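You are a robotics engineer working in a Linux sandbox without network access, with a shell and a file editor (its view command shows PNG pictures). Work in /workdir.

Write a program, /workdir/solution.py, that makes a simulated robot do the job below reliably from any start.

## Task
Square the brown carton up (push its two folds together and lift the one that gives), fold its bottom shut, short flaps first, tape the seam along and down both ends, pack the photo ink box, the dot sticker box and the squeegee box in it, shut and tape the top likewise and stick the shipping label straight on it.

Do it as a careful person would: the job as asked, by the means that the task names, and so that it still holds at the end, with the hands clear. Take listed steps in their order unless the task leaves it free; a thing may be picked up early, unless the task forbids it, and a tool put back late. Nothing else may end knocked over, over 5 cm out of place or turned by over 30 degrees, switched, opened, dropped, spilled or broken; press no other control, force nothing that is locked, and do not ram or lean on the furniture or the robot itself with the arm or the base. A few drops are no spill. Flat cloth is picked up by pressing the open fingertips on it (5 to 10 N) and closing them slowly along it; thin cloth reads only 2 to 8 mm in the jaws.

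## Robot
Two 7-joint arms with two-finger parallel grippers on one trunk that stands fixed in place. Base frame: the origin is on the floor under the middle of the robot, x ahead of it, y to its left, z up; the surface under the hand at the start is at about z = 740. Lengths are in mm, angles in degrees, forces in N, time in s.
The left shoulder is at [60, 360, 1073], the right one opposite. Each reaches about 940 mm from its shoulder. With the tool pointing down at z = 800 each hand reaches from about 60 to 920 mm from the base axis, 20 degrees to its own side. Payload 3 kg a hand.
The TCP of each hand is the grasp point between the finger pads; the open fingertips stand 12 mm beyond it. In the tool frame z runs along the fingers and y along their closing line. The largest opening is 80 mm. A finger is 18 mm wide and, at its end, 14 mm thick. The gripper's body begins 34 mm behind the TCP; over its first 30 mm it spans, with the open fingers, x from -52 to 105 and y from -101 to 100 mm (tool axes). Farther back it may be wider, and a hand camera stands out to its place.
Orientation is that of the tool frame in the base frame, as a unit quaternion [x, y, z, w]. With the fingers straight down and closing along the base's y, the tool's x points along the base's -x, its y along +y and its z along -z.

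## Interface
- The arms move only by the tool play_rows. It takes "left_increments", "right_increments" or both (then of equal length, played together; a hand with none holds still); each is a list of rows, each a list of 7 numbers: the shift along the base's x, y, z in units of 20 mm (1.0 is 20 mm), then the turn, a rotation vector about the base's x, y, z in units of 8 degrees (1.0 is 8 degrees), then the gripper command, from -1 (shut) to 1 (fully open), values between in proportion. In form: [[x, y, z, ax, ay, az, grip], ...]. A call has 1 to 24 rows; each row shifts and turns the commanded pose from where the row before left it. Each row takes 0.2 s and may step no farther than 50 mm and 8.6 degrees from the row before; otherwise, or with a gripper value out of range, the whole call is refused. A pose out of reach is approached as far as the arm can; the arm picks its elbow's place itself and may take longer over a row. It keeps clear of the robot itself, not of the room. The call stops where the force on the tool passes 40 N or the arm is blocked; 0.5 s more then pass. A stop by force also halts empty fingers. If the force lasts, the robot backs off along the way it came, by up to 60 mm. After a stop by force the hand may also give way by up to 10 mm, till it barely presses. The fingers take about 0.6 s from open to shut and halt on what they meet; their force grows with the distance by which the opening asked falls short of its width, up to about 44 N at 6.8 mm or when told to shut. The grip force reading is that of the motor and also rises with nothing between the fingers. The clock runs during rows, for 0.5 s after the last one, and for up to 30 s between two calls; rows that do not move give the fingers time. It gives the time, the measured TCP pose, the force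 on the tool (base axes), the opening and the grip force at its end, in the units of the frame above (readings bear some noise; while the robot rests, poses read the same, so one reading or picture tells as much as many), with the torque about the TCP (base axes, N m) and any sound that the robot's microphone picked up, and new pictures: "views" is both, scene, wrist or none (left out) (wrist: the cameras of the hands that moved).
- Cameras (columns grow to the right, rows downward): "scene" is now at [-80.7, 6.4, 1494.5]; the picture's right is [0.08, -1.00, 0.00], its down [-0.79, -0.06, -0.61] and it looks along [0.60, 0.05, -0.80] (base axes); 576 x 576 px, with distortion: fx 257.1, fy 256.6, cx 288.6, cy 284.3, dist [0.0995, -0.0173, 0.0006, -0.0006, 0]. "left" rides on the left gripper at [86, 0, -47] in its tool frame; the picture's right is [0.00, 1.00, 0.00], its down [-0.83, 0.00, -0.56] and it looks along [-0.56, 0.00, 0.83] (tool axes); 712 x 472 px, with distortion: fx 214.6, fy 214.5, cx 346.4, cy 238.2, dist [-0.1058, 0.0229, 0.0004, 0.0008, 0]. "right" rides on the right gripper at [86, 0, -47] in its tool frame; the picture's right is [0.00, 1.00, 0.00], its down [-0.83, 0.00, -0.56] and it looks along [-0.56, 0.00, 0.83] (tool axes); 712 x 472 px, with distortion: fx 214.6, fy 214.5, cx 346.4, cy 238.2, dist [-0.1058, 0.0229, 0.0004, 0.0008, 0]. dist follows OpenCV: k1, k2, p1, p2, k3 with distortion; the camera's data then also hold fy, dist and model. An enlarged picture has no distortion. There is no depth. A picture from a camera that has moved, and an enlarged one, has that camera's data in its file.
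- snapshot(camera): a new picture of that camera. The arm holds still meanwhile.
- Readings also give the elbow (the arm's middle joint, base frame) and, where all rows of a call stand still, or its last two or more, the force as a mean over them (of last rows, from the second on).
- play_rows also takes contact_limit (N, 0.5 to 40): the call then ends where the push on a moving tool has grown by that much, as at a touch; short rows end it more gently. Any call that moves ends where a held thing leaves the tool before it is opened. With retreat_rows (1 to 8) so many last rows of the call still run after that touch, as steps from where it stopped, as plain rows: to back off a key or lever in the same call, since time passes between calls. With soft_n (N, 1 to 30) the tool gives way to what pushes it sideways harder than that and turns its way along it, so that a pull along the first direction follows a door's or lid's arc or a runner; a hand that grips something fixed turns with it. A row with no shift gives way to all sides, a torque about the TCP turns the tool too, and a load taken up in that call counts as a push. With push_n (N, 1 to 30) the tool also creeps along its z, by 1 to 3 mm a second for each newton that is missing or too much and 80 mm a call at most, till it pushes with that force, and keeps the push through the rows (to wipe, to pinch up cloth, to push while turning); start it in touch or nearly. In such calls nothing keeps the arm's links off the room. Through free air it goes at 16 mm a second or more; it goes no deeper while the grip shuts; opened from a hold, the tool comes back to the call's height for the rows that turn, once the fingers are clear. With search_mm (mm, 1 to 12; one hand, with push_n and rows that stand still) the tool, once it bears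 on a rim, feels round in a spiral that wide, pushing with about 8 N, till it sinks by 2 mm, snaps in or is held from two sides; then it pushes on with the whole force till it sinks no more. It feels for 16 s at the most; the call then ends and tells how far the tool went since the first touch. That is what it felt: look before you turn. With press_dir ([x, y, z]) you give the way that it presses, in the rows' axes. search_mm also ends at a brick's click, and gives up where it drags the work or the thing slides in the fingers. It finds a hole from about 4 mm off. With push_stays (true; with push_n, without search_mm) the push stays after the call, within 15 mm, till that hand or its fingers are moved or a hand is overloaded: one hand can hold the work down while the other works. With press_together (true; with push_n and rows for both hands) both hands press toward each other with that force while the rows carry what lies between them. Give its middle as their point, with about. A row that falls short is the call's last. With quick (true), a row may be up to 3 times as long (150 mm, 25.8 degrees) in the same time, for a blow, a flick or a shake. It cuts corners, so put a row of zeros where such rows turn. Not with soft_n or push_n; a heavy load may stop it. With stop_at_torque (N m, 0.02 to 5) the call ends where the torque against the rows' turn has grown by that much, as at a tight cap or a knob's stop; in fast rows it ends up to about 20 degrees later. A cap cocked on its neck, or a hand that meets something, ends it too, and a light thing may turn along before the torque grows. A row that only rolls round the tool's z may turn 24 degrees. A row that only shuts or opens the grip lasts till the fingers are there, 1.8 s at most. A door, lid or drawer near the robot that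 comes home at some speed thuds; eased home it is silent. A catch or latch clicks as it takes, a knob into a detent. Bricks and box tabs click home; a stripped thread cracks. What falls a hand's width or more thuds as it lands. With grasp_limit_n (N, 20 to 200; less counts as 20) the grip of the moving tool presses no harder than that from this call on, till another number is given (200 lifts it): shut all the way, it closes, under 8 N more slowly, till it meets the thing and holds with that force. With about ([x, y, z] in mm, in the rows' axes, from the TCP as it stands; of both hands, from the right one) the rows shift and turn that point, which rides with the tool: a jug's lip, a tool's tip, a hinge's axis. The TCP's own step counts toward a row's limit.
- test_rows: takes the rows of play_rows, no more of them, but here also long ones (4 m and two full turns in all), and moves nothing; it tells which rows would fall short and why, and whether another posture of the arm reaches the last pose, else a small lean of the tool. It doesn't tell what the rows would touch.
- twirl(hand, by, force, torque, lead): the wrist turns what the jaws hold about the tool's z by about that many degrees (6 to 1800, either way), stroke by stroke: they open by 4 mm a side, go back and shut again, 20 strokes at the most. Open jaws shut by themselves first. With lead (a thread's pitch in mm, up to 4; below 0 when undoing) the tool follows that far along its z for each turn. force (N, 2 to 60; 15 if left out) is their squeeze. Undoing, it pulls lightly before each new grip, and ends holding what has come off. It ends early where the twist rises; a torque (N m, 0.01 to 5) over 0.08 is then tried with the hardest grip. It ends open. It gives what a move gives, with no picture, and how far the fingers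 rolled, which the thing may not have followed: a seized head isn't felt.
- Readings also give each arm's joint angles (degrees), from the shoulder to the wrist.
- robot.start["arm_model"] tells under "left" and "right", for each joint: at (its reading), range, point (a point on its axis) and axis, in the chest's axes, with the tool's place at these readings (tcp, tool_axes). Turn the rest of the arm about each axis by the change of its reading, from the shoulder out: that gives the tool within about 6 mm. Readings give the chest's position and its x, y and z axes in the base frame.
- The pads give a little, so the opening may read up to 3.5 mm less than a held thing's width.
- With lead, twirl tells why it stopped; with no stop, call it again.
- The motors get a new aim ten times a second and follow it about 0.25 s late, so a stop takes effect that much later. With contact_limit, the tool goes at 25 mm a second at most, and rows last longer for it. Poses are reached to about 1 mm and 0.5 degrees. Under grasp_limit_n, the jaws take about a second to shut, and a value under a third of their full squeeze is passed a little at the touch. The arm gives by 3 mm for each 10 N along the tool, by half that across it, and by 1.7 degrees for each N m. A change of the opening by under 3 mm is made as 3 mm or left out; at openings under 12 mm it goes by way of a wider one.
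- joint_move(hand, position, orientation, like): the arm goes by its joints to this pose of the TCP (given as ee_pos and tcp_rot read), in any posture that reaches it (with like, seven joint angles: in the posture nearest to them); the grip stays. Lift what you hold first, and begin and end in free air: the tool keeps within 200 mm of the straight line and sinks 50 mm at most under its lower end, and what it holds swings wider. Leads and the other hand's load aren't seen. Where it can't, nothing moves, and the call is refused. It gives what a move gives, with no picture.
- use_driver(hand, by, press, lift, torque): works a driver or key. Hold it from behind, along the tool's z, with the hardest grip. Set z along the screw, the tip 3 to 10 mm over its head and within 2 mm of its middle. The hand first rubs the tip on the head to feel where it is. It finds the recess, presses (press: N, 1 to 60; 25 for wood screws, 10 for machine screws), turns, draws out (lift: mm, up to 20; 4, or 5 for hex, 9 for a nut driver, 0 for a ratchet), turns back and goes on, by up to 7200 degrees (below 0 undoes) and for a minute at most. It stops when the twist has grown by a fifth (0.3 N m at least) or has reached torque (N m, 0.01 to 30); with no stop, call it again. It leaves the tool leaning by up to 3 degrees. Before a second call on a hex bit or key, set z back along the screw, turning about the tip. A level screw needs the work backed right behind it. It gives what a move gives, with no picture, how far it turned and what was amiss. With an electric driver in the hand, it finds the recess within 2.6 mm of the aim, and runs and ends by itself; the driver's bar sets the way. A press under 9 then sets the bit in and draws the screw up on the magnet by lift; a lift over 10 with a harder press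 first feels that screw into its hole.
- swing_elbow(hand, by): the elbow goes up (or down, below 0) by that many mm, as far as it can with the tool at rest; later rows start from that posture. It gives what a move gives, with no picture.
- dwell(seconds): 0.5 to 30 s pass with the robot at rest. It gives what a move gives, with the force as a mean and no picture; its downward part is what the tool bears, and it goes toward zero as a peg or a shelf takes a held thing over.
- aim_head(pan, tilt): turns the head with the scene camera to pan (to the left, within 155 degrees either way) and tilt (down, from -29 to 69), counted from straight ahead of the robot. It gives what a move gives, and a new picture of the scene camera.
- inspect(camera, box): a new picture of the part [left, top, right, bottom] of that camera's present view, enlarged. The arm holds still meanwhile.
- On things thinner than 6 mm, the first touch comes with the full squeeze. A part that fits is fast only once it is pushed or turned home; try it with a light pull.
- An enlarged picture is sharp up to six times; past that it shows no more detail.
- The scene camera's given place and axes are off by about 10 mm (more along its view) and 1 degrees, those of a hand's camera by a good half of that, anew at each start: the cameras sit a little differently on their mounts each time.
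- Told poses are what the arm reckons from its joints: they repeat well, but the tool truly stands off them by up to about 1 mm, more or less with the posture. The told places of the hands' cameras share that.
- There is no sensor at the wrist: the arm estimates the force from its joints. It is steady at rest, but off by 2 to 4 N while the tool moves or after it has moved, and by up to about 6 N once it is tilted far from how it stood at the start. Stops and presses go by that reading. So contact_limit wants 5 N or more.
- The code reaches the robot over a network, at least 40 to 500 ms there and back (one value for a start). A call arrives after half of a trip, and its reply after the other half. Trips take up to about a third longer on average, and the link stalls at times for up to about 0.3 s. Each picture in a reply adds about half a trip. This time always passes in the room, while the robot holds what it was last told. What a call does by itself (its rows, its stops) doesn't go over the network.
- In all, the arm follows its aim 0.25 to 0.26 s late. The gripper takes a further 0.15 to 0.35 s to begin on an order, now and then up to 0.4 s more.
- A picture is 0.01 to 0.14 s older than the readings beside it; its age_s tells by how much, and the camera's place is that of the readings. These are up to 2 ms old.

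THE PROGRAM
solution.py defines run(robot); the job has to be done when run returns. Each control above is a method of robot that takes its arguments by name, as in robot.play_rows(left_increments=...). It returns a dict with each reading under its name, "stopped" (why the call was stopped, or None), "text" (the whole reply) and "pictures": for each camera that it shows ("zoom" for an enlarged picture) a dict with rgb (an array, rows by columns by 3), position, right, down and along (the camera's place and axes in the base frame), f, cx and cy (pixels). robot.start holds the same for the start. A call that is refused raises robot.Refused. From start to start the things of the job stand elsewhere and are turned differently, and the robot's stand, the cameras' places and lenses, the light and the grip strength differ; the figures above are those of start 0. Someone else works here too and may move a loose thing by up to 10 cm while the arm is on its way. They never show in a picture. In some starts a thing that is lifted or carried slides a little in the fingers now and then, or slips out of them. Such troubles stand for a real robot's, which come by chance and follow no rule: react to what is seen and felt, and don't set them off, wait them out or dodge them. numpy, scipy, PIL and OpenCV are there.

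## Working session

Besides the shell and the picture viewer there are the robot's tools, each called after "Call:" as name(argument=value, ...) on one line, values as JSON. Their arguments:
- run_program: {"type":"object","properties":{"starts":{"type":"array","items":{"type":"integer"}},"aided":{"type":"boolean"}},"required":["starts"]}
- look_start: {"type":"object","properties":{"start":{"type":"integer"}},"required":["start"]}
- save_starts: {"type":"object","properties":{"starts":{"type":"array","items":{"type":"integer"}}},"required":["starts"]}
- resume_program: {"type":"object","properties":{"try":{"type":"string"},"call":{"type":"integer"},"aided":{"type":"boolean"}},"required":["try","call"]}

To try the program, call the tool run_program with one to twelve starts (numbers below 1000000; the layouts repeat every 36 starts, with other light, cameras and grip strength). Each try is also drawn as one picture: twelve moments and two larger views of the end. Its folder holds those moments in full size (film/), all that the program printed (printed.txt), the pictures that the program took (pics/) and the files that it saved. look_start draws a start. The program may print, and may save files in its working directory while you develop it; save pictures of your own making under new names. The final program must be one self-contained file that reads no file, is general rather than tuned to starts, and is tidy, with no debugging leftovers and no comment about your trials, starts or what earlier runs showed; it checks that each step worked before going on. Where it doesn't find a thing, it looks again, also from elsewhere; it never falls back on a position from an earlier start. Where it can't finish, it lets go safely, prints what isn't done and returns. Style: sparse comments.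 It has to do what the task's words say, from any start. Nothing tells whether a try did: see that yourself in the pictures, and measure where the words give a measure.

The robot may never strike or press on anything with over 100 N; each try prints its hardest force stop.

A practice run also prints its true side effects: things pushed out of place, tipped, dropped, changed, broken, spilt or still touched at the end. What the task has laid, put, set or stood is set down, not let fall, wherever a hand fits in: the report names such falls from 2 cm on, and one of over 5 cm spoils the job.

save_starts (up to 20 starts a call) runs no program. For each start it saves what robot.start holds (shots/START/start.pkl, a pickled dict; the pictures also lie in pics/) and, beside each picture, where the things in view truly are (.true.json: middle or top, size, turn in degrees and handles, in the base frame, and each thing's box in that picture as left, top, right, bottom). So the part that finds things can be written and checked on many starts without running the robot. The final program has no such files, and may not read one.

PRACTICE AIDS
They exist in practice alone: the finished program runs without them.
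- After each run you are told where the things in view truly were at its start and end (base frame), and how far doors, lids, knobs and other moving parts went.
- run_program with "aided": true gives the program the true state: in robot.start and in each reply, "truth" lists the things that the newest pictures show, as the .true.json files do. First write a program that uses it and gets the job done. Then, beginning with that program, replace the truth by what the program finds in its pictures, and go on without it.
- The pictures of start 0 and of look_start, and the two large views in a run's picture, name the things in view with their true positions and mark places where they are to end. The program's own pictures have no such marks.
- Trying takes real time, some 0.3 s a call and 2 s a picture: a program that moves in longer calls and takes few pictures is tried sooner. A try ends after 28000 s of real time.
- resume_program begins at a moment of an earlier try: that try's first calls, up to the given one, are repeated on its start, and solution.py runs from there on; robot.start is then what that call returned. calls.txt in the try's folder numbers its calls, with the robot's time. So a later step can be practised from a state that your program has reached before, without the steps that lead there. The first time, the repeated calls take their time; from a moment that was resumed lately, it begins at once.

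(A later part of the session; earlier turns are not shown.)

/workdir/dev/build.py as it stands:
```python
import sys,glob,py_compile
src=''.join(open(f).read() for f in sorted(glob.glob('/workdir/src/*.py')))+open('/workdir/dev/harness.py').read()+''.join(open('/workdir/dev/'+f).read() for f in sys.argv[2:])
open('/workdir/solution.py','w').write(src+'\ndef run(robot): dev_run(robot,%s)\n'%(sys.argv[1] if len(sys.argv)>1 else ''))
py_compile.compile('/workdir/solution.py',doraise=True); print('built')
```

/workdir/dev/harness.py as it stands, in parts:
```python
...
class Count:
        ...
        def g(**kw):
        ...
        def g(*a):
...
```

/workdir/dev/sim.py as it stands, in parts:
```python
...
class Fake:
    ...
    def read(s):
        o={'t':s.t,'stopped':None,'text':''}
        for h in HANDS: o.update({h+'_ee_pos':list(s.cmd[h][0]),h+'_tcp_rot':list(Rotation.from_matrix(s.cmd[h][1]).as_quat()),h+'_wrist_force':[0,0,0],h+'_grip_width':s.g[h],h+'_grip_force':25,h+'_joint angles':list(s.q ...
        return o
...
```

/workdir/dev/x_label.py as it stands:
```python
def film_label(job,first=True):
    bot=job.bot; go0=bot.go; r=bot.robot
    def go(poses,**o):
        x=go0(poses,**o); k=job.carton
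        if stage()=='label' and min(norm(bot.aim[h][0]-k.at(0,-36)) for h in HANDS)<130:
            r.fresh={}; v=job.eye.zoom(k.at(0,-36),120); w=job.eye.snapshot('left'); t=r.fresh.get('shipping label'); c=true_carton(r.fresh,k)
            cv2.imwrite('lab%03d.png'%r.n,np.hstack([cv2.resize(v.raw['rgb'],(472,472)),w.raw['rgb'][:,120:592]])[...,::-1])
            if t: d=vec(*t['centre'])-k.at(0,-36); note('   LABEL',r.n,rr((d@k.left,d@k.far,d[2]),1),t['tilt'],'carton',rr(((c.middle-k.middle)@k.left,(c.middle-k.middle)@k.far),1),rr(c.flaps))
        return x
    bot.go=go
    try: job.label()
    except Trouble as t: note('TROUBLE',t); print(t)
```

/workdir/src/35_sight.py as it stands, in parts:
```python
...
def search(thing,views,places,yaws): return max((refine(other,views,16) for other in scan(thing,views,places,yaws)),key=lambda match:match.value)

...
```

Call:
resume_program(try="080_start203", call=469, aided=true)

```text
start 203: the program ran to its end; ended at 828 s after 104 calls; force stops 1, the hardest at 50 N; side effects: order label is still touched; picture: runs/081_start203/film.png
truly, at the start (base frame, mm): brown carton middle [656.0, -191.0, 742.0], turned -48.0 degrees; photo ink box middle [433.0, -88.0, 761.0], turned -64.0 degrees; brown carton inside top [623.0, -221.0, 818.0], turned -48.0 degrees; dot sticker box middle [549.0, -51.0, 759.0], turned -82.0 degrees; squeegee box middle [851.0, -87.0, 752.0], turned -89.0 degrees; shipping label middle [635.0, 64.0, 815.0], turned -78.0 degrees; label feeder middle [661.0, 70.0, 777.0], turned -78.0 degrees; brown carton left bottom flap middle [573.0, -226.0, 748.0], turned to 0.0 degrees (shut 90.0, open 0.0); brown carton front bottom flap middle [590.0, -251.0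, 742.0], turned to 0.0 degrees (shut 90.0, open 0.0); brown carton left top flap middle [699.0, -112.0, 748.0], turned to 0.0 degrees (shut 90.0, open 0.0); brown carton left wall middle [636.0, -169.0, 748.0], turned to 2.0 degrees (shut 90.0, open 0.0); brown carton back bottom flap middle [690.0, -362.0, 751.0], turned to 0.0 degrees (shut 90.0, open 0.0); brown carton front top flap middle [722.0, -132.0, 742.0], turned to 0.0 degrees (shut 90.0, open 0.0); brown carton back wall middle [757.0, -303.0, 751.0], turned to 178.0 degrees (shut 90.0, open 0.0)
truly, at the end (base frame, mm): brown carton middle [693.0, -119.0, 793.0], turned -101.0 degrees; photo ink box middle [617.0, -36.0, 768.0], turned -11.0 degrees; dot sticker box middle [609.0, -105.0, 764.0], turned 170.0 degrees; squeegee box middle [607.0, -104.0, 795.0], turned 170.0 degrees; shipping label middle [613.0, 31.0, 918.0], turned 177.0 degrees; brown carton left top flap middle [632.0, -37.0, 855.0], turned to 65.4 degrees (shut 90.0, open 0.0); brown carton right top flap middle [602.0, -180.0, 858.0], turned to 60.7 degrees (shut 90.0, open 0.0); brown carton back top flap middle [517.0, -93.0, 873.0], turned to -39.0 degrees (shut 90.0, open 0.0); brown carton left wall middle [637.0, -3.0, 793.0], turned to 87.5 degrees (shut 90.0, open 0.0); label feeder middle [660.0, 70.0, 777.0], turned -78.0 degrees; brown carton front top flap middle [728.0, -126.0, 858.0], turned to -68.1 degrees (shut 90.0, open 0.0); brown carton right wall middle [597.0, -213.0, 793.0], turned to 87.5 degrees (shut 90.0, open 0.0); brown carton back wall middle [541.0, -97.0, 792.0], turned to 92.5 degrees (shut 90.0, open 0.0); brown carton left bottom flap middle [632.0, -41.0, 746.0], turned to 89.7 degrees (shut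 90.0, open 0.0); brown carton right bottom flap middle [603.0, -175.0, 746.0], turned to 89.7 degrees (shut 90.0, open 0.0); brown carton back bottom flap middle [579.0, -104.0, 742.0], turned to 89.7 degrees (shut 90.0, open 0.0)
truly, parts that move: brown carton left bottom flap turns from 90 (shut) to 0 (open) degrees: 0 at the start, -2.5 to 123.2 on the way, 89.7 at the end; brown carton front bottom flap turns from 90 (shut) to 0 (open) degrees: 0 at the start, -3.1 to 90.3 on the way, 89.7 at the end; brown carton left top flap turns from 90 (shut) to 0 (open) degrees: 0 at the start, -122.4 to 128.7 on the way, 65.4 at the end; brown carton left wall turns from 90 (shut) to 0 (open) degrees: 2 at the start, 2 to 135 on the way, 87.5 at the end; brown carton back bottom flap turns from 90 (shut) to 0 (open) degrees: 0 at the start, -1.9 to 90.3 on the way, 89.7 at the end; brown carton front top flap turns from 90 (shut) to 0 (open) degrees: 0 at the start, -133.8 to 1.8 on the way, -68.1 at the end; brown carton back wall turns from 90 (shut) to 0 (open) degrees: 178 at the start, 45 to 178 on the way, 92.5 at the end; door lever turns from 0 (shut) to 40 (open) degrees: -0 at the start, -0 to -0 on the way, -0 at the end
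[571 label] the label is not straight on the carton
t 822.7 real 954
```

```bash
cd /workdir && sed -n '465,472p' runs/080_start203/calls.txt | cut -c1-150; wc -l runs/080_start203/calls.txt; head -12 runs/081_start203/dev.txt | cut -c1-200; head -3 runs/081_start203/calls.txt | cut -c1-150; grep -n '^46[3-9] ' runs/080_start203/dev.txt | cut -c1-100; grep -c REFUSED runs/080_start203/dev.txt
```

```text
465 745.7 s play_rows
466 746.5 s play_rows
467 746.7 s inspect
468 746.9 s snapshot
469 747.2 s snapshot
470 748.0 s inspect
471 748.3 s snapshot
472 748.6 s snapshot
574 runs/080_start203/calls.txt
   look 472 label feeder [660.2, 69.7] yaw281.9 moved [0, 0] 0 | 172/0 sure err[0.1, -0.8] -0.1 tilt0
   shares [0.0, 0.53]
   plan 18 ('left', 'right') l:j18 r:g23
473 join t746 label:1301 l[552, 47, 954] e[0.1, -0.2, 0.3] F[1, 0, 1] M[-0.16, -0.01, 0.07] w80.0 q[-34, 35, 78, 132, -105, 64, 31]  
474 play t747 label:1301 r[639, -332, 1028] e[-1.0, -2.1, 48.7] F[-1, -1, -3] M[-0.02, -0.43, 0.02] w30.4 q[-54, 24, 57, 105, 2, 71, -116]  
   look 477 label feeder [660.1, 69.4] yaw281.6 moved [0, 0] 0 | 140/0 sure err[0.4, -1.0] -0.4 tilt0
478 play t750 label:1301 l[549, 45, 828] e[-2.6, -2.2, 5.8] F[-4, 0, 18] M[-0.79, 0.46, -0.25] w40.0 q[-20, 48, 60, 129, -122, 67, 42] r[639, -333, 1028] e[-1.7, -2.9, 48.9] F[-1, 2, -2] M[-0.42, -0.3
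   look 481 label feeder [660.3, 69.3] yaw281.8 moved [0, 0] 0 | 115/0 sure err[0.5, -0.9] -0.2 tilt0
482 play t753 label:1302 l[584, 51, 826] e[-2.8, -3.0, 2.8] F[-5, -2, 13] M[-0.67, 0.3, -0.21] w40.0 q[-20, 50, 58, 124, -122, 64, 39]  
483 play t754 label:1302 l[584, 52, 832] e[-2.2, -2.3, 4.0] F[-4, -2, 13] M[-0.1, -0.11, 0.02] w2.8 q[-19, 49, 58, 125, -122, 65, 39]  
484 play t756 label:1303 l[586, 52, 836] e[3.3, -1.1, 1.2] F[8, -5, 5] M[-0.1, -0.13, -0.02] w1.5 q[-20, 49, 59, 125, -122, 66, 38]  
485 play t757 label:1303 l[576, 52, 846] e[0.7, 0.1, -0.6] F[2, 0, 0] M[0.03, -0.17, 0.12] w0.3 q[-21, 47, 61, 126, -119, 66, 38]  
1 3.5 s play_rows
2 4.4 s play_rows
3 4.5 s inspect
415:463 play t740 park_gun:1073 r[850, -510, 879] e[-0.0, 0.3, 0.4] F[0, 3, -2] M[-0.33, -0.12, 0.15
418:464 play t743 check_tape:1076 l[599, -17, 959] e[-0.1, -0.1, -0.6] F[1, 0, 0] M[0.03, 0.09, -0.3
419:465 play t746 check_tape:1076 l[532, -33, 941] e[-0.3, -0.6, -0.0] F[2, -3, -1] M[0.3, 0.43, 0.0
420:466 play t746 check_tape:1076 l[532, -33, 941] e[-0.0, -0.5, -0.1] F[2, -3, 0] M[0.32, 0.47, 0.0
6
```

View /workdir/runs/081_start203/film.png

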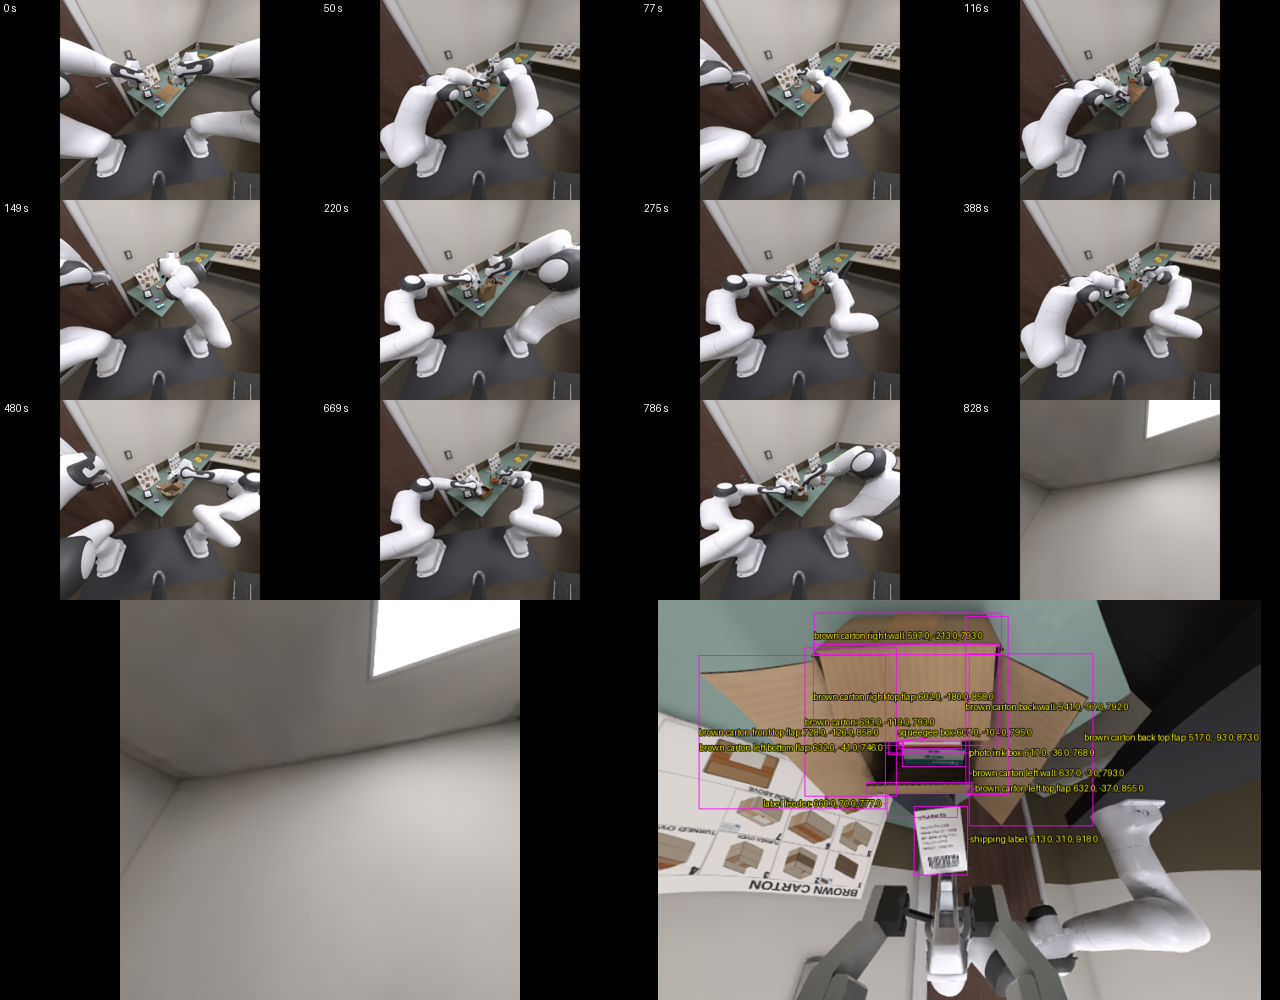

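```bash
cd /workdir && grep REFUSED runs/080_start203/dev.txt | cut -c1-120; echo; grep REFUSED runs/080_start206/dev.txt | cut -c1-120; sed -n '510,514p' runs/080_start206/calls.txt; grep -n '^51[0-3] ' runs/080_start206/dev.txt | cut -c1-80
python3 - <<'E'
import glob,re
for d in sorted(glob.glob('/workdir/runs/07[49]_*')+glob.glob('/workdir/runs/080_*')):
    L=open(d+'/dev.txt').read().split('\n'); out=[]
    R=[l for l in L if ' label:' in l and re.search(r' r\[',l) and not re.search(r' l\[',l) and 'w30' in l]
    for l in R:
        m=re.search(r'r\[(.*?)\] e\[(.*?)\] F\[(.*?)\]',l); p,e,F=[[float(x) for x in g.split(',')] for g in m.groups()]
        if p[2]<864: out.append('%.1f/%.1f/%d'%((e[0]**2+e[1]**2)**.5,e[2],F[2]))
    lab=[l for l in L if re.search(r'look \d+ label \[',l)]
    if out: print(d[-12:],*out[:5],'|',re.sub(r'.*moved','',lab[0])[:75] if lab else '')
E
```

```text
183 joint_move REFUSED it found no way there; nothing moved
185 joint_move REFUSED it found no way there; nothing moved
317 joint_move REFUSED it found no way there; nothing moved
348 joint_move REFUSED it found no way there; nothing moved
350 joint_move REFUSED it found no way there; nothing moved
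350 joint_move REFUSED it found no way there; nothing moved

184 joint_move REFUSED it found no way there; nothing moved
186 joint_move REFUSED it found no way there; nothing moved
510 881.9 s inspect
511 882.4 s snapshot
512 882.8 s snapshot
513 889.8 s joint_move
514 892.1 s joint_move
462:513 join t890 label:1301 l[463, -240, 922] e[0.1, 0.0, -0.3] F[-1, -1, 2] M[
074_start114 0.6/3.2/5 1.4/3.3/3 0.7/3.3/5 1.2/3.2/5 1.3/3.1/5 |  [1, -4] 0 | 192/0 sure err[-1.2, -1.1] -0.3 tilt0
074_start115 0.4/3.5/9 0.4/3.2/9 0.2/3.2/9 0.2/3.3/8 |  [4, -5] 0 | 191/0 sure err[0.2, -0.8] -0.4 tilt0
074_start119 0.2/3.5/11 0.2/3.4/12 0.1/3.4/12 0.4/3.6/12 |  [1, -4] 0 | 185/0 sure err[0.5, -0.4] -0.4 tilt0
074_start120 1.2/3.4/6 0.4/3.2/3 0.8/3.2/4 0.9/3.2/4 1.2/3.2/5 |  [2, -3] 0 | 167/0 sure err[-0.3, 0.0] 0.1 tilt0
074_start121 0.9/3.3/6 0.6/3.0/9 0.8/3.2/8 0.9/3.4/8 0.7/3.1/9 |  [4, -5] 0 | 172/0 sure err[0.3, -0.9] 0.1 tilt0
074_start123 0.8/3.7/8 0.7/3.7/8 0.8/3.7/9 0.8/3.7/10 0.6/3.7/9 |  [4, -5] 1 | 165/0 sure err[0.4, 0.2] -0.1 tilt0
079_start111 1.0/2.7/5 1.6/2.7/4 |  [1, -3] 0 | 189/0 sure err[0.3, -0.2] -0.0 tilt0
079_start149 1.3/2.9/8 1.2/3.0/7 0.8/3.1/9 1.0/3.1/7 0.9/3.1/8 |  [2, -3] 0 | 171/0 sure err[0.2, -0.5] -0.3 tilt0
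079_start150 0.5/3.0/6 0.6/2.9/7 |  [4, -2] 0 | 192/0 sure err[-0.2, -0.9] -0.0 tilt0
079_start153 0.4/3.4/12 0.5/2.8/11 0.5/3.0/9 1.0/3.1/10 0.7/3.2/11 |  [3, -4] 0 | 199/0 sure err[-1.5, -0.5] 0.1 tilt0
079_start158 0.5/2.8/6 0.7/2.9/5 |  [2, 0] 0 | 169/0 sure err[0.4, -0.4] -0.2 tilt0
079_start161 0.3/2.8/4 0.8/2.7/6 |  [3, -2] 0 | 174/0 sure err[0.4, -1.1] -0.0 tilt0
080_start180 0.5/3.2/8 0.4/3.5/7 |  [-1, -2] 0 | 182/0 sure err[-0.3, -0.1] 0.1 tilt0
080_start181 0.5/2.9/6 0.5/2.8/6 0.1/3.0/7 0.3/2.8/8 |  [1, -5] 0 | 158/0 sure err[1.3, 0.8] -0.3 tilt0
080_start199 1.2/3.2/5 0.2/3.2/5 |  [1, 1] 0 | 173/0 sure err[0.4, -0.5] -0.0 tilt0
080_start203 0.6/2.3/2 4.3/3.2/2 1.0/2.2/3 0.3/2.3/2 0.7/2.4/3 |  [0, 0] 0 | 0/0 UNSURE err[-3.0, -170.1] -1.4 tilt179
080_start205 0.3/3.7/11 1.4/3.5/12 0.6/3.4/12 1.4/3.5/11 1.2/3.5/11 |  [2, -3] 0 | 192/0 sure err[0.0, 0.4] 0.2 tilt0
080_start206 1.0/2.6/6 2.5/2.6/6 0.6/2.4/7 1.1/2.7/8 0.9/2.6/8 |  [0, 5] -1 | 2/0 UNSURE err[10.0, -132.6] 2.2 tilt55
```

```bash
cd /workdir && ls runs/080_start206/step5*.pkl && python3 dev/build.py "resume=('080_start206',512),only=film_label" x_label.py
```

```text
runs/080_start206/step512.pkl
runs/080_start206/step565.pkl
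runs/080_start206/step578.pkl
runs/080_start206/step581.pkl
built
```

Call:
resume_program(try="080_start206", call=512, aided=true)

```text
start 206: the program ran to its end; ended at 991 s after 106 calls; force stops 1, the hardest at 40 N; side effects: none; picture: runs/082_start206/film.png
truly, at the start (base frame, mm): brown carton middle [575.0, -238.0, 742.0], turned -39.0 degrees; photo ink box middle [389.0, -152.0, 761.0], turned -53.0 degrees; brown carton inside top [547.0, -273.0, 818.0], turned -39.0 degrees; dot sticker box middle [455.0, -40.0, 759.0], turned -112.0 degrees; squeegee box middle [726.0, -73.0, 752.0], turned -102.0 degrees; shipping label middle [613.0, 28.0, 815.0], turned -15.0 degrees; brown carton left bottom flap middle [499.0, -285.0, 748.0], turned to 0.0 degrees (shut 90.0, open 0.0); brown carton front bottom flap middle [520.0, -307.0, 742.0], turned to 0.0 degrees (shut 90.0, open 0.0); brown carton back bottom flap middle [636.0, -401.0, 751.0], turned to 0.0 degrees (shut 90.0, open 0.0); label feeder middle [619.0, 53.0, 777.0], turned -15.0 degrees; brown carton left wall middle [552.0, -219.0, 748.0], turned to 2.0 degrees (shut 90.0, open 0.0); brown carton back wall middle [692.0, -332.0, 751.0], turned to 178.0 degrees (shut 90.0, open 0.0); brown carton left top flap middle [605.0, -153.0, 748.0], turned to 0.0 degrees (shut 90.0, open 0.0); brown carton front top flap middle [631.0, -169.0, 742.0], turned to 0.0 degrees (shut 90.0, open 0.0)
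truly, at the end (base frame, mm): brown carton middle [666.0, -280.0, 792.0], turned -67.0 degrees; shipping label middle [566.0, -329.0, 845.0], turned -157.0 degrees; brown carton right top flap middle [622.0, -377.0, 839.0], turned to 89.9 degrees (shut 90.0, open 0.0); brown carton back top flap middle [563.0, -331.0, 843.0], turned to 90.2 degrees (shut 90.0, open 0.0); brown carton front top flap middle [631.0, -295.0, 843.0], turned to 90.2 degrees (shut 90.0, open 0.0); brown carton left top flap middle [571.0, -250.0, 839.0], turned to 89.9 degrees (shut 90.0, open 0.0); brown carton right wall middle [638.0, -412.0, 792.0], turned to 87.4 degrees (shut 90.0, open 0.0); brown carton left wall middle [555.0, -215.0, 792.0], turned to 87.4 degrees (shut 90.0, open 0.0); brown carton back wall middle [527.0, -346.0, 792.0], turned to 92.6 degrees (shut 90.0, open 0.0); brown carton back bottom flap middle [563.0, -331.0, 742.0], turned to 90.0 degrees (shut 90.0, open 0.0); label feeder middle [619.0, 53.0, 777.0], turned -15.0 degrees; red tape gun middle [892.0, -451.0, 769.0], turned 48.0 degrees
truly, parts that move: brown carton left bottom flap turns from 90 (shut) to 0 (open) degrees: 0 at the start, -4.2 to 124.5 on the way, 89.7 at the end; brown carton front bottom flap turns from 90 (shut) to 0 (open) degrees: 0 at the start, -2.8 to 90.3 on the way, 90 at the end; brown carton back bottom flap turns from 90 (shut) to 0 (open) degrees: 0 at the start, -1.8 to 90.3 on the way, 90 at the end; brown carton left wall turns from 90 (shut) to 0 (open) degrees: 2 at the start, 2 to 135 on the way, 87.4 at the end; brown carton back wall turns from 90 (shut) to 0 (open) degrees: 178 at the start, 45 to 178 on the way, 92.6 at the end; brown carton left top flap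 turns from 90 (shut) to 0 (open) degrees: 0 at the start, -122.4 to 125.4 on the way, 89.9 at the end; brown carton front top flap turns from 90 (shut) to 0 (open) degrees: 0 at the start, -120.5 to 90.4 on the way, 90.2 at the end; door lever turns from 0 (shut) to 40 (open) degrees: -0 at the start, -0 to -0 on the way, -0 at the end
t 984.0 real 1158
```

```bash
cd /workdir && grep -v '^ *plan' runs/082_start206/dev.txt | sed 's/ q\[.*//' | cut -c1-150 | sed -n '1,200p' | grep -v 'w80' | tail -62 | head -48; python3 - <<'E'
import glob,cv2,numpy as np
F=sorted(glob.glob('/workdir/runs/082_start206/lab*.png')); print(F)
T=[cv2.resize(cv2.imread(f),None,fx=.66,fy=.66) for f in F[:12]]
for t,f in zip(T,F): cv2.putText(t,f[-7:-4],(4,16),0,0.6,(0,0,255),2)
cv2.imwrite('/workdir/pics/m.png',np.vstack([np.hstack(T[i:i+3]) for i in range(0,12,3)]))
E
```

```text
526 play t900 label:1302 l[602, -19, 823] e[0.8, 0.8, -0.1] F[-1, -1, 1] M[0.12, -0.07, -0.15] w39.6
527 play t902 label:1302 l[601, -22, 837] e[-0.3, -3.0, 9.4] F[-6, -3, 18] M[0.69, 0.01, -0.43] w1.1
528 play t903 label:1303 l[601, -21, 839] e[0.8, 2.0, 4.2] F[-6, 5, 10] M[0.51, -0.19, -0.73] w0.4
529 play t905 label:1303 l[599, -31, 847] e[0.5, 0.3, 0.5] F[-1, 1, 0] M[0.04, -0.04, -0.26] w0.4
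530 play t906 label:1303 l[596, -40, 865] e[0.2, 0.6, -0.1] F[-1, 0, 0] M[0.01, -0.04, -0.21] w0.4
531 play t909 label:1303 l[592, -59, 895] e[0.4, 0.2, 0.7] F[0, 1, -1] M[-0.03, 0.16, -0.18] w0.4
532 play t911 label:1304 l[588, -73, 993] e[0.2, 0.9, 0.4] F[-1, 1, 0] M[0.04, -0.04, -0.23] w0.4
533 play t916 label:1306 l[536, -250, 984] e[5.8, 21.7, 0.6] F[0, 2, 1] M[-0.3, 0.12, -0.03] w0.4
534 play t918 label:1306 l[530, -271, 982] e[0.3, 1.2, -1.2] F[-1, 0, 3] M[0.22, 0.08, -0.08] w0.4
   look 537 upr [598.0, -317.0] yaw-66.9 sk93 [90, 90, 85, 90] moved [8, 3] 0 | 232/0 sure err[-0.2, -0.5] 0.1 sk0 fl[0, 0, -6, 0] tilt90
538 play t922 label:1307 l[553, -303, 952] e[-0.3, 1.2, -0.2] F[-2, 1, 2] M[0.05, 0.02, 0.23] w0.4
   LABEL 540 [-7.4, 2.4, 64.2] 51 carton [-0.2, 0.5] [90, 90, 90, 90]
541 play t925 label:1307 l[558, -314, 930] e[0.2, 1.8, -0.8] F[-2, 0, 3] M[0.24, 0.05, 0.12] w0.4
   LABEL 543 [-19.5, 2.7, 42.2] 51 carton [-0.2, 0.5] [90, 90, 90, 90]
544 play t927 label:1307 l[556, -309, 918] e[0.1, 0.9, -0.5] F[-1, 0, 2] M[0.17, 0.12, -0.01] w0.4
   LABEL 546 [-19.5, 2.7, 36.2] 41 carton [-0.2, 0.5] [90, 90, 90, 90]
547 play t930 label:1307 l[550, -297, 897] e[-0.7, 1.7, -0.4] F[0, -1, 2] M[0.21, -0.07, 0.11] w0.4
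   LABEL 549 [-12.8, 2.3, 25.2] 26 carton [-0.2, 0.5] [90, 90, 90, 90]
550 play t933 label:1307 l[547, -288, 877] e[-0.7, 1.3, -0.4] F[0, -2, 2] M[0.1, 0.13, 0.12] w0.4
   LABEL 552 [-6.1, 1.9, 16.2] 7 carton [1.2, -0.1] [90, 90, 90, 90]
553 play t935 label:1307 l[546, -287, 872] e[-0.3, 0.3, 4.7] F[-1, -1, 9] M[-0.16, 0.01, -0.03] w0.4
   LABEL 555 [-3.8, 1.7, 13.2] 1 carton [3.4, -0.2] [90, 90, 90, 90]
556 play t938 label:1310 r[584, -378, 872] e[-0.7, -0.5, 0.9] F[0, 1, 1] M[-0.14, -0.05, -0.05] w30.0
   LABEL 558 [-3.8, 1.7, 13.2] 1 carton [3.4, -0.2] [90, 90, 90, 90]
559 play t940 label:1310 r[584, -378, 860] e[-0.3, -0.9, 3.1] F[-3, 1, 10] M[-0.16, -0.17, -0.09] w30.0
   LABEL 561 [-3.8, 1.7, 13.2] 1 carton [3.4, -0.2] [90, 90, 90, 90]
562 play t943 label:1310 r[584, -378, 872] e[-0.1, -0.4, 0.5] F[0, 0, 0] M[0.02, -0.14, -0.15] w30.0
   LABEL 564 [-3.8, 1.7, 13.2] 1 carton [3.4, -0.2] [90, 90, 90, 90]
565 play t945 label:1310 r[574, -354, 872] e[-0.4, -1.1, 0.8] F[1, 2, 1] M[-0.07, -0.07, 0.02] w30.0
   LABEL 567 [-3.8, 1.7, 13.2] 1 carton [3.4, -0.2] [90, 90, 90, 90]
568 play t948 label:1310 r[573, -353, 860] e[-0.7, -0.5, 3.1] F[-1, 3, 7] M[-0.14, -0.08, 0.07] w30.0
   LABEL 570 [-3.8, 1.7, 13.2] 0 carton [3.4, -0.2] [90, 90, 90, 90]
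571 play t951 label:1311 l[545, -286, 875] e[-0.9, 1.5, -0.3] F[0, -1, 1] M[0.2, -0.01, 0.03] w16.3
   LABEL 573 [-1.6, 1.6, 10.2] 0 carton [4.3, 0.2] [90, 90, 90, 90]
574 play t954 label:1311 l[530, -249, 877] e[-0.4, 1.0, -0.4] F[0, -2, 1] M[0.19, 0.11, 0.06] w16.3
   LABEL 576 [1.5, 1.9, 1.2] 0 carton [4.3, 0.2] [90, 90, 90, 90]
577 play t957 label:1311 l[498, -174, 973] e[-1.2, 1.6, -0.3] F[-1, -1, 0] M[0.12, -0.11, 0.06] w16.3
   LABEL 579 [1.5, 1.9, 1.2] 0 carton [4.3, 0.2] [90, 90, 90, 90]
580 play t959 label:1312 r[573, -353, 872] e[-0.6, -0.7, 0.8] F[0, 1, -2] M[-0.08, 0.03, -0.08] w30.0
   LABEL 582 [1.5, 1.9, 1.2] 0 carton [4.3, 0.2] [90, 90, 90, 90]
583 play t961 label:1312 r[565, -333, 872] e[-0.7, -0.5, 0.6] F[0, 2, 0] M[-0.23, 0.08, -0.01] w30.0
   LABEL 585 [1.5, 1.9, 1.2] 0 carton [4.3, 0.2] [90, 90, 90, 90]
586 play t964 label:1312 r[564, -332, 860] e[-0.8, -0.4, 3.2] F[-2, 2, 6] M[-0.36, 0.18, -0.07] w30.0
   LABEL 588 [1.5, 1.9, 0.2] 0 carton [4.3, 0.2] [90, 90, 90, 90]
589 play t966 label:1312 r[565, -333, 872] e[-0.7, -1.1, 0.4] F[1, 1, 0] M[-0.07, -0.01, -0.12] w30.0
   LABEL 591 [1.5, 1.9, 0.2] 0 carton [4.3, 0.2] [90, 90, 90, 90]
592 play t969 label:1312 r[556, -313, 872] e[-0.9, -0.9, 0.3] F[1, 2, 0] M[-0.47, 0.01, 0.08] w30.0
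   LABEL 594 [1.5, 1.9, 0.2] 0 carton [4.3, 0.2] [90, 90, 90, 90]
['/workdir/runs/082_start206/lab540.png', '/workdir/runs/082_start206/lab543.png', '/workdir/runs/082_start206/lab546.png', '/workdir/runs/082_start206/lab549.png', '/workdir/runs/082_start206/lab552.png', '/workdir/runs/082_start206/lab555.png', '/workdir/runs/082_start206/lab558.png', '/workdir/runs/082_start206/lab561.png', '/workdir/runs/082_start206/lab564.png', '/workdir/runs/082_start206/lab567.png', '/workdir/runs/082_start206/lab570.png', '/workdir/runs/082_start206/lab573.png', '/workdir/runs/082_start206/lab576.png', '/workdir/runs/082_start206/lab579.png', '/workdir/runs/082_start206/lab582.png', '/workdir/runs/082_start206/lab585.png', '/workdir/runs/082_start206/lab588.png', '/workdir/runs/082_start206/lab591.png', '/workdir/runs/082_start206/lab594.png', '/workdir/runs/082_start206/lab597.png', '/workdir/runs/082_start206/lab600.png', '/workdir/runs/082_start206/lab603.png', '/workdir/runs/082_start206/lab606.png', '/workdir/runs/082_start206/lab609.png']
```

View /workdir/pics/m.png

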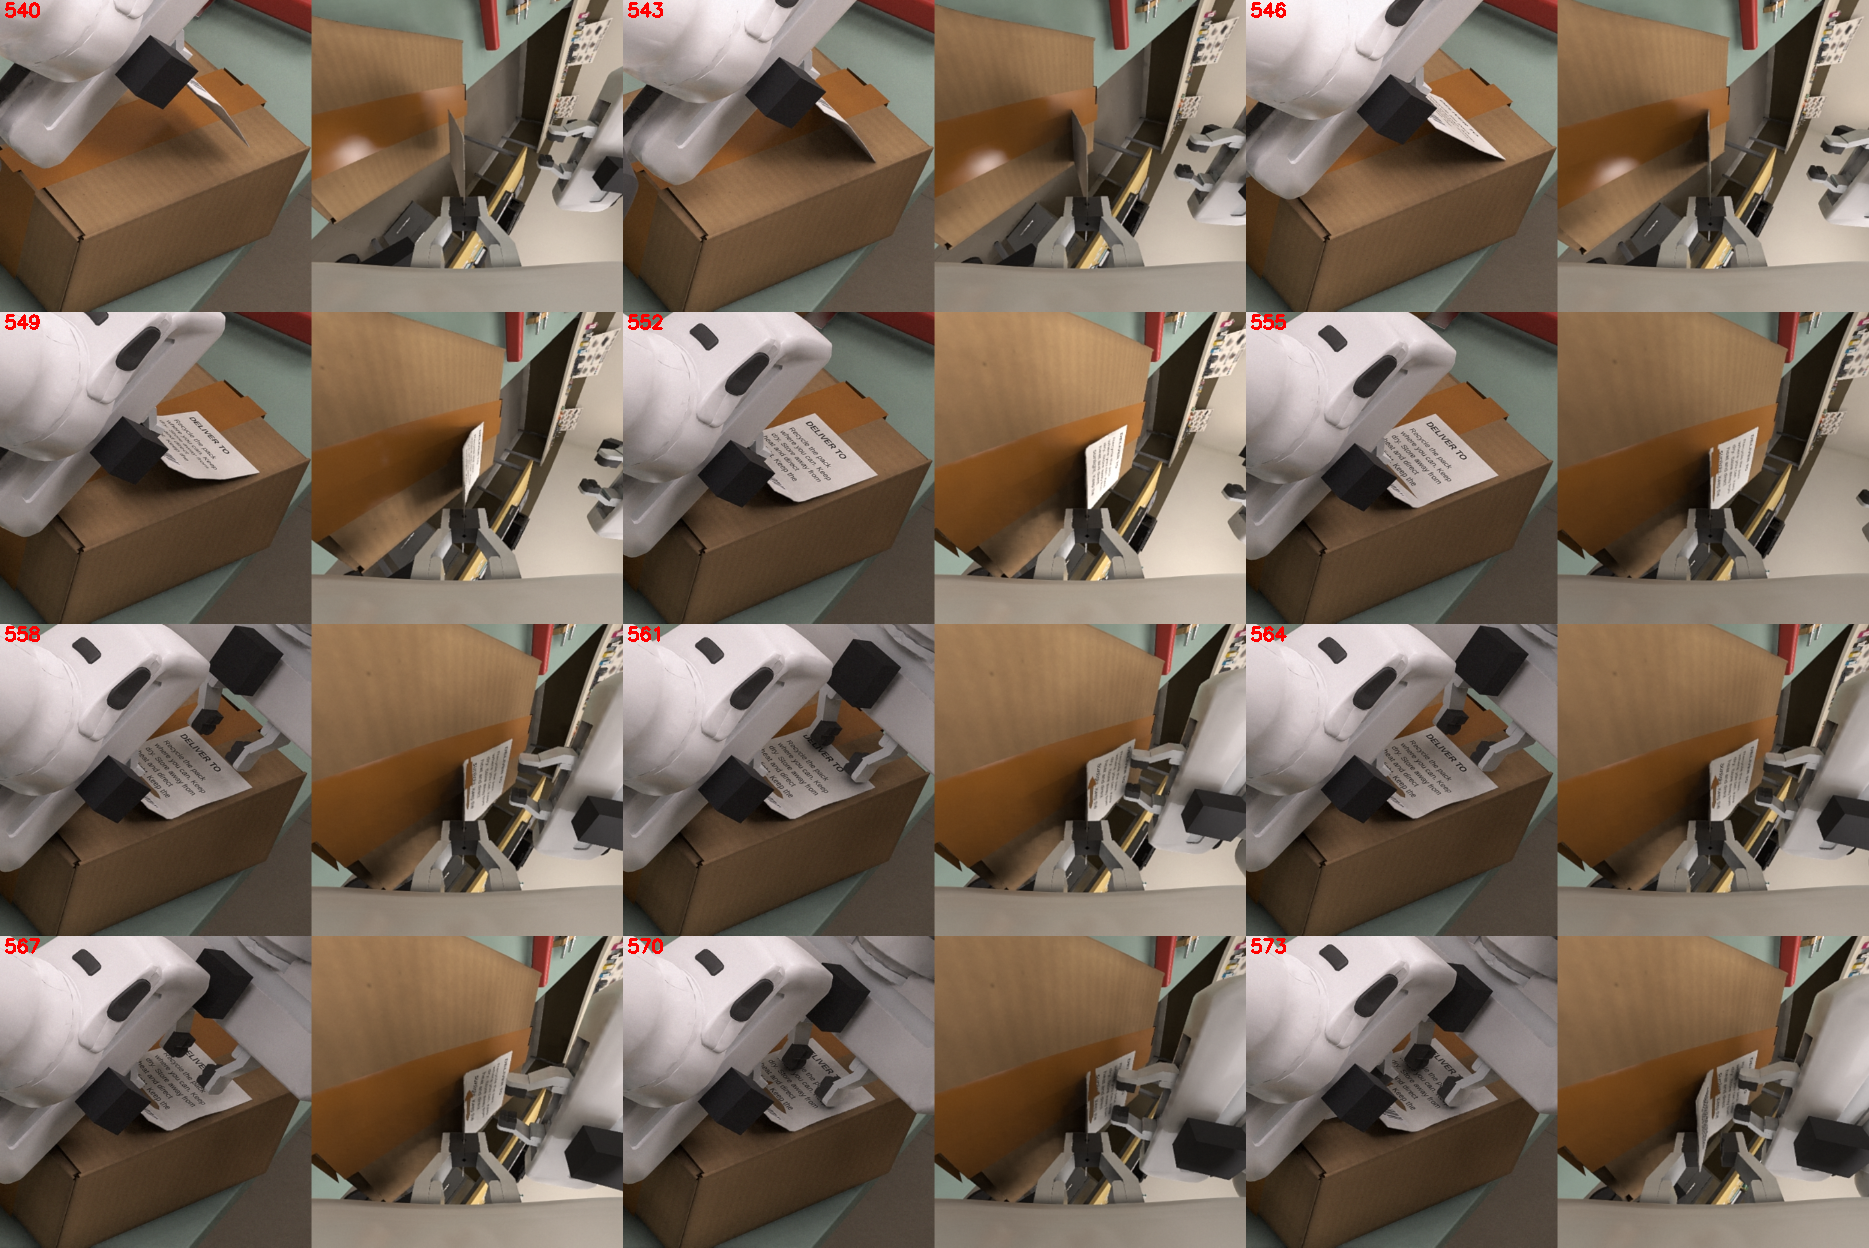

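```bash
cd /workdir && cat dev/ed.py; cat dev/sim.py; grep -n 'plan\|TROUBLE\|^==' runs/080_start182/dev.txt | tail -32 | cut -c1-150
```

```text
def sub(f,a,b,n=None):
    import glob
    f=glob.glob('/workdir/src/%s*'%f)[0] if f[0].isdigit() else '/workdir/'+f
    s=open(f).read(); assert a in s,(f,a); open(f,'w').write(s.replace(a,b))
def between(f,a,b,new):
    import glob
    f=glob.glob('/workdir/src/%s*'%f)[0] if f[0].isdigit() else '/workdir/'+f
    s=open(f).read(); i=s.index(a); j=s.index(b,i+1) if b else len(s); open(f,'w').write(s[:i]+new+s[j:])
import glob,sys,os
exec(compile(''.join(open(f).read() for f in sorted(glob.glob('/workdir/src/*.py')))+open('/workdir/dev/harness.py').read(),'all','exec'))
LAYOUTS=json.load(open('/workdir/dev/layouts.json'))
np.set_printoptions(precision=1,suppress=True,linewidth=200)
class Fake:
    class Refused(Exception): pass
    def __init__(s,n):
        s.start=pickle.load(open('/workdir/shots/%d/start.pkl'%n,'rb')); s.arm={h:Arm(s.start['arm_model'][h],np.array(s.start['chest position']),SIDE[h]) for h in HANDS}
        s.q={h:np.array(s.start[h+'_joint angles'])[None] for h in HANDS}; s.g={h:80 for h in HANDS}; s.t=0
        s.cmd={h:[x[0] for x in s.arm[h].forward(s.q[h])[:2]] for h in HANDS}; s.start=dict(s.start,**s.read()); s.job=None; s.reset()
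    def reset(s): s.mg=99; s.gap=99; s.err=0; s.near=(99,''); s.jm=0; s.scores=[]
    def read(s):
        o={'t':s.t,'stopped':None,'text':''}
        for h in HANDS: o.update({h+'_ee_pos':list(s.cmd[h][0]),h+'_tcp_rot':list(Rotation.from_matrix(s.cmd[h][1]).as_quat()),h+'_wrist_force':[0,0,0],h+'_grip_width':s.g[h],h+'_grip_force':25,h+'_joint angles':list(s.q[h][0])})
        return o
    def play_rows(s,**kw):
        rows={h:np.array(kw[h+'_increments']) for h in HANDS if h+'_increments' in kw}; n=len(next(iter(rows.values())))
        for i in range(n):
            for h in rows:
                r=rows[h][i]; assert norm(r[:3])<=2.5 and norm(r[3:6])<=8.6/8,'step %s'%r
                p,R=s.cmd[h]; s.cmd[h]=p+r[:3]*20,Rotation.from_rotvec(np.radians(r[3:6]*8)).as_matrix()@R; s.g[h]=(r[6]+1)*40
                s.q[h],e,st=s.arm[h].solve(s.cmd[h],s.q[h],3); s.err=max(s.err,e[0]); s.mg=min(s.mg,s.arm[h].comfort(s.q[h],st)[0])
                if (i%2 or i==n-1) and s.cmd[h][0][2]<960:
                    P=hand_points((*s.cmd[h],s.g[h])); s.near=min(s.near,(P[-len(PALM):,2].min()-TABLE,h[0]+'table'))
                    for b in s.job.blocks.values():
                        if b.name!=s.skip and norm(b.middle-s.cmd[h][0])<260: s.near=min(s.near,(b.box().distance(P).min(),h[0]+b.name[:3]))
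                    if s.skip!='gun' and h=='right': s.near=min(s.near,(min(b.distance(P).min() for b in s.job.gun.boxes()),'gun'))
            s.t+=0.2
            if i%2 or i==n-1: s.gap=min(s.gap,apart(*[s.arm[h].balls(s.arm[h].forward(s.q[h])) for h in HANDS])*1.5+10)
        s.t+=0.8; return s.read()
    def joint_move(s,hand,position,orientation,like):
        s.q[hand]=np.array(like)[None]; s.cmd[hand]=vec(*position),Rotation.from_quat(orientation).as_matrix(); s.t+=4; s.jm+=1; return s.read()
Eye=lambda bot:None
Job.stays=Job.look=Job.shows_inside=lambda *a:True
Job.look_at_grip=lambda s:None
class Blind:
    def __getattr__(s,k): return lambda *a,**kw:[]
Eye=lambda bot:Blind()
def locate(thing,views): return Match(thing,100,100,0,np.zeros(3))
def fake(n,steps=None,verbose=True):
    r=Fake(n); job=r.job=Job(r); bot=job.bot; fill(job,LAYOUTS[n%36]); out=[]
    enter=bot.enter
    def loud(plan):
        r.scores.append('%.0f'%plan.score+('' if plan.score>=2.5 else '(%.0f,%.0f)'%tuple(w.score for w in plan.ways.values()))); plan.score=max(plan.score,0); enter(plan)
    bot.enter=loud; pick=job.pick; restage=job.restage; rake=job.tow
    def picking(h,block,*a): r.skip=block.name; pick(h,block,*a)
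    def restaging(block,k): r.scores.append('(re:'+block.name[:3]); restage(block,k)
    def raking(block,*t): r.skip=block.name; a=block.middle; rake(block,*t); r.scores.append('(rake%s'%rr([(block.middle-a)@job.along,(block.middle-a)@job.back]))
    job.pick=picking; job.restage=restaging; job.tow=raking; job.taped=type('S',(set,),dict(remove=lambda s,x:None))()
    globals()['expect']=lambda c,why:c or 'fingers' in why or 'bear' in why or r.scores.append('(FAIL '+why)
    for name in steps or STEPS:
        r.reset(); r.skip='gun' if 'gun' in name or name=='tape' else None; t0=time.time()
        try: getattr(job,name)()
        except Exception as e: out.append('%s ABORT %r'%(name,e)); verbose and traceback.print_exc(); break
        bad=r.mg<4 or r.gap<10 or r.err>5 or r.near[0]<(-2 if name=='open_up' else 3) or any('(' in x and x!='2(' and not(name=='flare' and x[:2]=='2(') for x in r.scores)
        line='%s[%s m%.0f g%.0f e%.0f %s%.0f j%d]'%(name,' '.join(r.scores),r.mg,r.gap,r.err,r.near[1],r.near[0],r.jm)
        if verbose: print('%s t%.0f cpu%.1f'%(line,r.t,time.time()-t0),rr(r.q['left'][0]),rr(r.q['right'][0]))
        if bad: out.append(line)
        if name in ('drag','stand','square','flip','slide') and os.environ.get('AT'): d=job.carton.middle-job.corner; out.append('%s%d,%d,%d'%(name[:2],d@job.along,d@job.back,job.carton.yaw))
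    return out,job
def setup(n):
    r=Fake(n); job=r.job=Job(r); bot=job.bot; fill(job,LAYOUTS[n]); r.skip=None; return job,bot
def revive(run,n):
    S=pickle.load(open('/workdir/runs/%s/step%03d.pkl'%(run,n),'rb')); job,bot=setup(0); r=bot.robot; L=S['last']
    job.__dict__.update(thaw(S['job'])); furnish(job); bot.arm['right'].load=S['load']
    for h in HANDS: r.q[h]=np.array(L[h+'_joint angles'])[None]; r.cmd[h]=[x[0] for x in r.arm[h].forward(r.q[h])[:2]]; r.g[h]=L[h+'_grip_width']
    bot.last=r.read(); bot.aim={h:bot.pose(h)[:2]+S['aim'][h][2:] for h in HANDS}; return job,bot
def limits(bot,h,poses,q=None):
    arm=bot.arm[h]
    if q is None:
        Q=arm.postures(poses[0],bot.joints(h)); _,sc,tr=arm.follow(poses,Q); q=Q[np.minimum(sc,bot.free(tr)).argmax()]
    q=q[None]; w={}
    for i,p in enumerate(poses):
        q,e,st=arm.solve(p,q,2); el=st[2][0,3]; m=np.minimum(q-arm.low,arm.high-q)[0]
        for k,v in [('q%d'%(j+1),m[j]) for j in range(7)]+[('elz',(el[2]-930)/5),('pole',(norm(el[:2]-(-110,0))-160)/3),('room',bot.free(arm.balls(st)[:,None])[0]),('err',99 if e[0]<5 else -50)]:
            w[k]=min(w.get(k,(999,)),(v,i))
    return ' '.join('%s:%.0f@%d%%'%(k,v,100*i/len(poses)) for k,(v,i) in sorted(w.items(),key=lambda x:x[1])[:3] if v<25)
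NAMES='l3 l3 l3 l4 l4 l4 l5 l5 l5b l5b l6 l6 l7 l7 l7 h h h h cam blk'.split()
def pair(a,b):
    d=(norm(a[:,:,None]-b[:,None])-Arm.RADII[:,None]-Arm.RADII)[:,:-4,:-4]; i,j,k=np.unravel_index(d.argmin(),d.shape)
    return '%.0f@%d%%:%s-%s'%(d.min(),100*i/len(a),NAMES[j],NAMES[k])
if __name__=='__main__' and 'LIB' not in globals():
    if len(sys.argv)==2: fake(int(sys.argv[1]))
    else:
        from multiprocessing import Pool
        ns=list(range(36)) if sys.argv[1]=='all' else [int(a) for a in sys.argv[1].split(',')]
        def one(n): return fake(n,STEPS[:int(sys.argv[2])+1],False)[0]
        for n,o in zip(ns,Pool(2).map(one,ns,1)): print(n,rr(LAYOUTS[n]['corner'][:2]),*o)
291:   plan 20 ('left', 'right') l:g24 r:-25
295:   plan 18 ('left', 'right') l:-24 r:j18
304:   plan 19 ('left', 'right') l:-24 r:g19
315:== pack squeegee box call 347 real 1632 upr [583.2, -365.9] yaw-56.7 sk92 [-60, -62, -64, -59]
316:   plan 19 None l:g19 r:g20
323:== fold_short call 357 real 1658 upr [580.2, -365.7] yaw-56.7 sk92 [65, 65, -64, -58]
324:   plan 15 None l:g15 r:g19
335:== slide <<run_path>.Carton object at 0x7f366d9dc3d0> call 371 real 1694 upr [518.3, -262.0] yaw-74.7 sk92 [65, 65, -63, -58]
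336:   plan 20 ('left', 'right') l:j20 r:j25
340:   plan -50 ('left', 'right') l:j-8 r:g-50
341:   TROUBLE 374 fold_long no posture fits the move
344:   plan 20 None l:g24 r:g25
350:== recover call 382 real 1723 upr [518.1, -261.4] yaw-74.5 sk92 [65, 65, -63, -59]
351:   plan 20 None l:g24 r:g25
353:   plan -50 ('left', 'right') l:j-7 r:g-50
354:   TROUBLE 383 fold_long no posture fits the move
357:   plan 20 None l:g24 r:g25
363:== recover call 391 real 1746 upr [518.0, -261.4] yaw-74.5 sk92 [65, 65, -62, -58]
364:   plan 20 None l:g24 r:g25
366:   plan -50 ('left', 'right') l:j-6 r:g-50
367:   TROUBLE 392 fold_long no posture fits the move
370:   plan 20 None l:g24 r:g25
376:== recover call 400 real 1772 upr [518.0, -261.4] yaw-74.5 sk92 [65, 65, -62, -59]
377:   plan 20 None l:g24 r:g25
379:   plan -50 ('left', 'right') l:j-6 r:g-50
380:   TROUBLE 401 fold_long no posture fits the move
383:   plan 20 None l:g24 r:g25
389:== recover call 409 real 1797 upr [518.1, -261.4] yaw-74.5 sk92 [65, 65, -63, -59]
390:   plan 20 None l:g24 r:g25
392:   plan -50 ('left', 'right') l:j-6 r:g-50
393:   TROUBLE 410 fold_long no posture fits the move
396:   plan 20 None l:g24 r:g25
```

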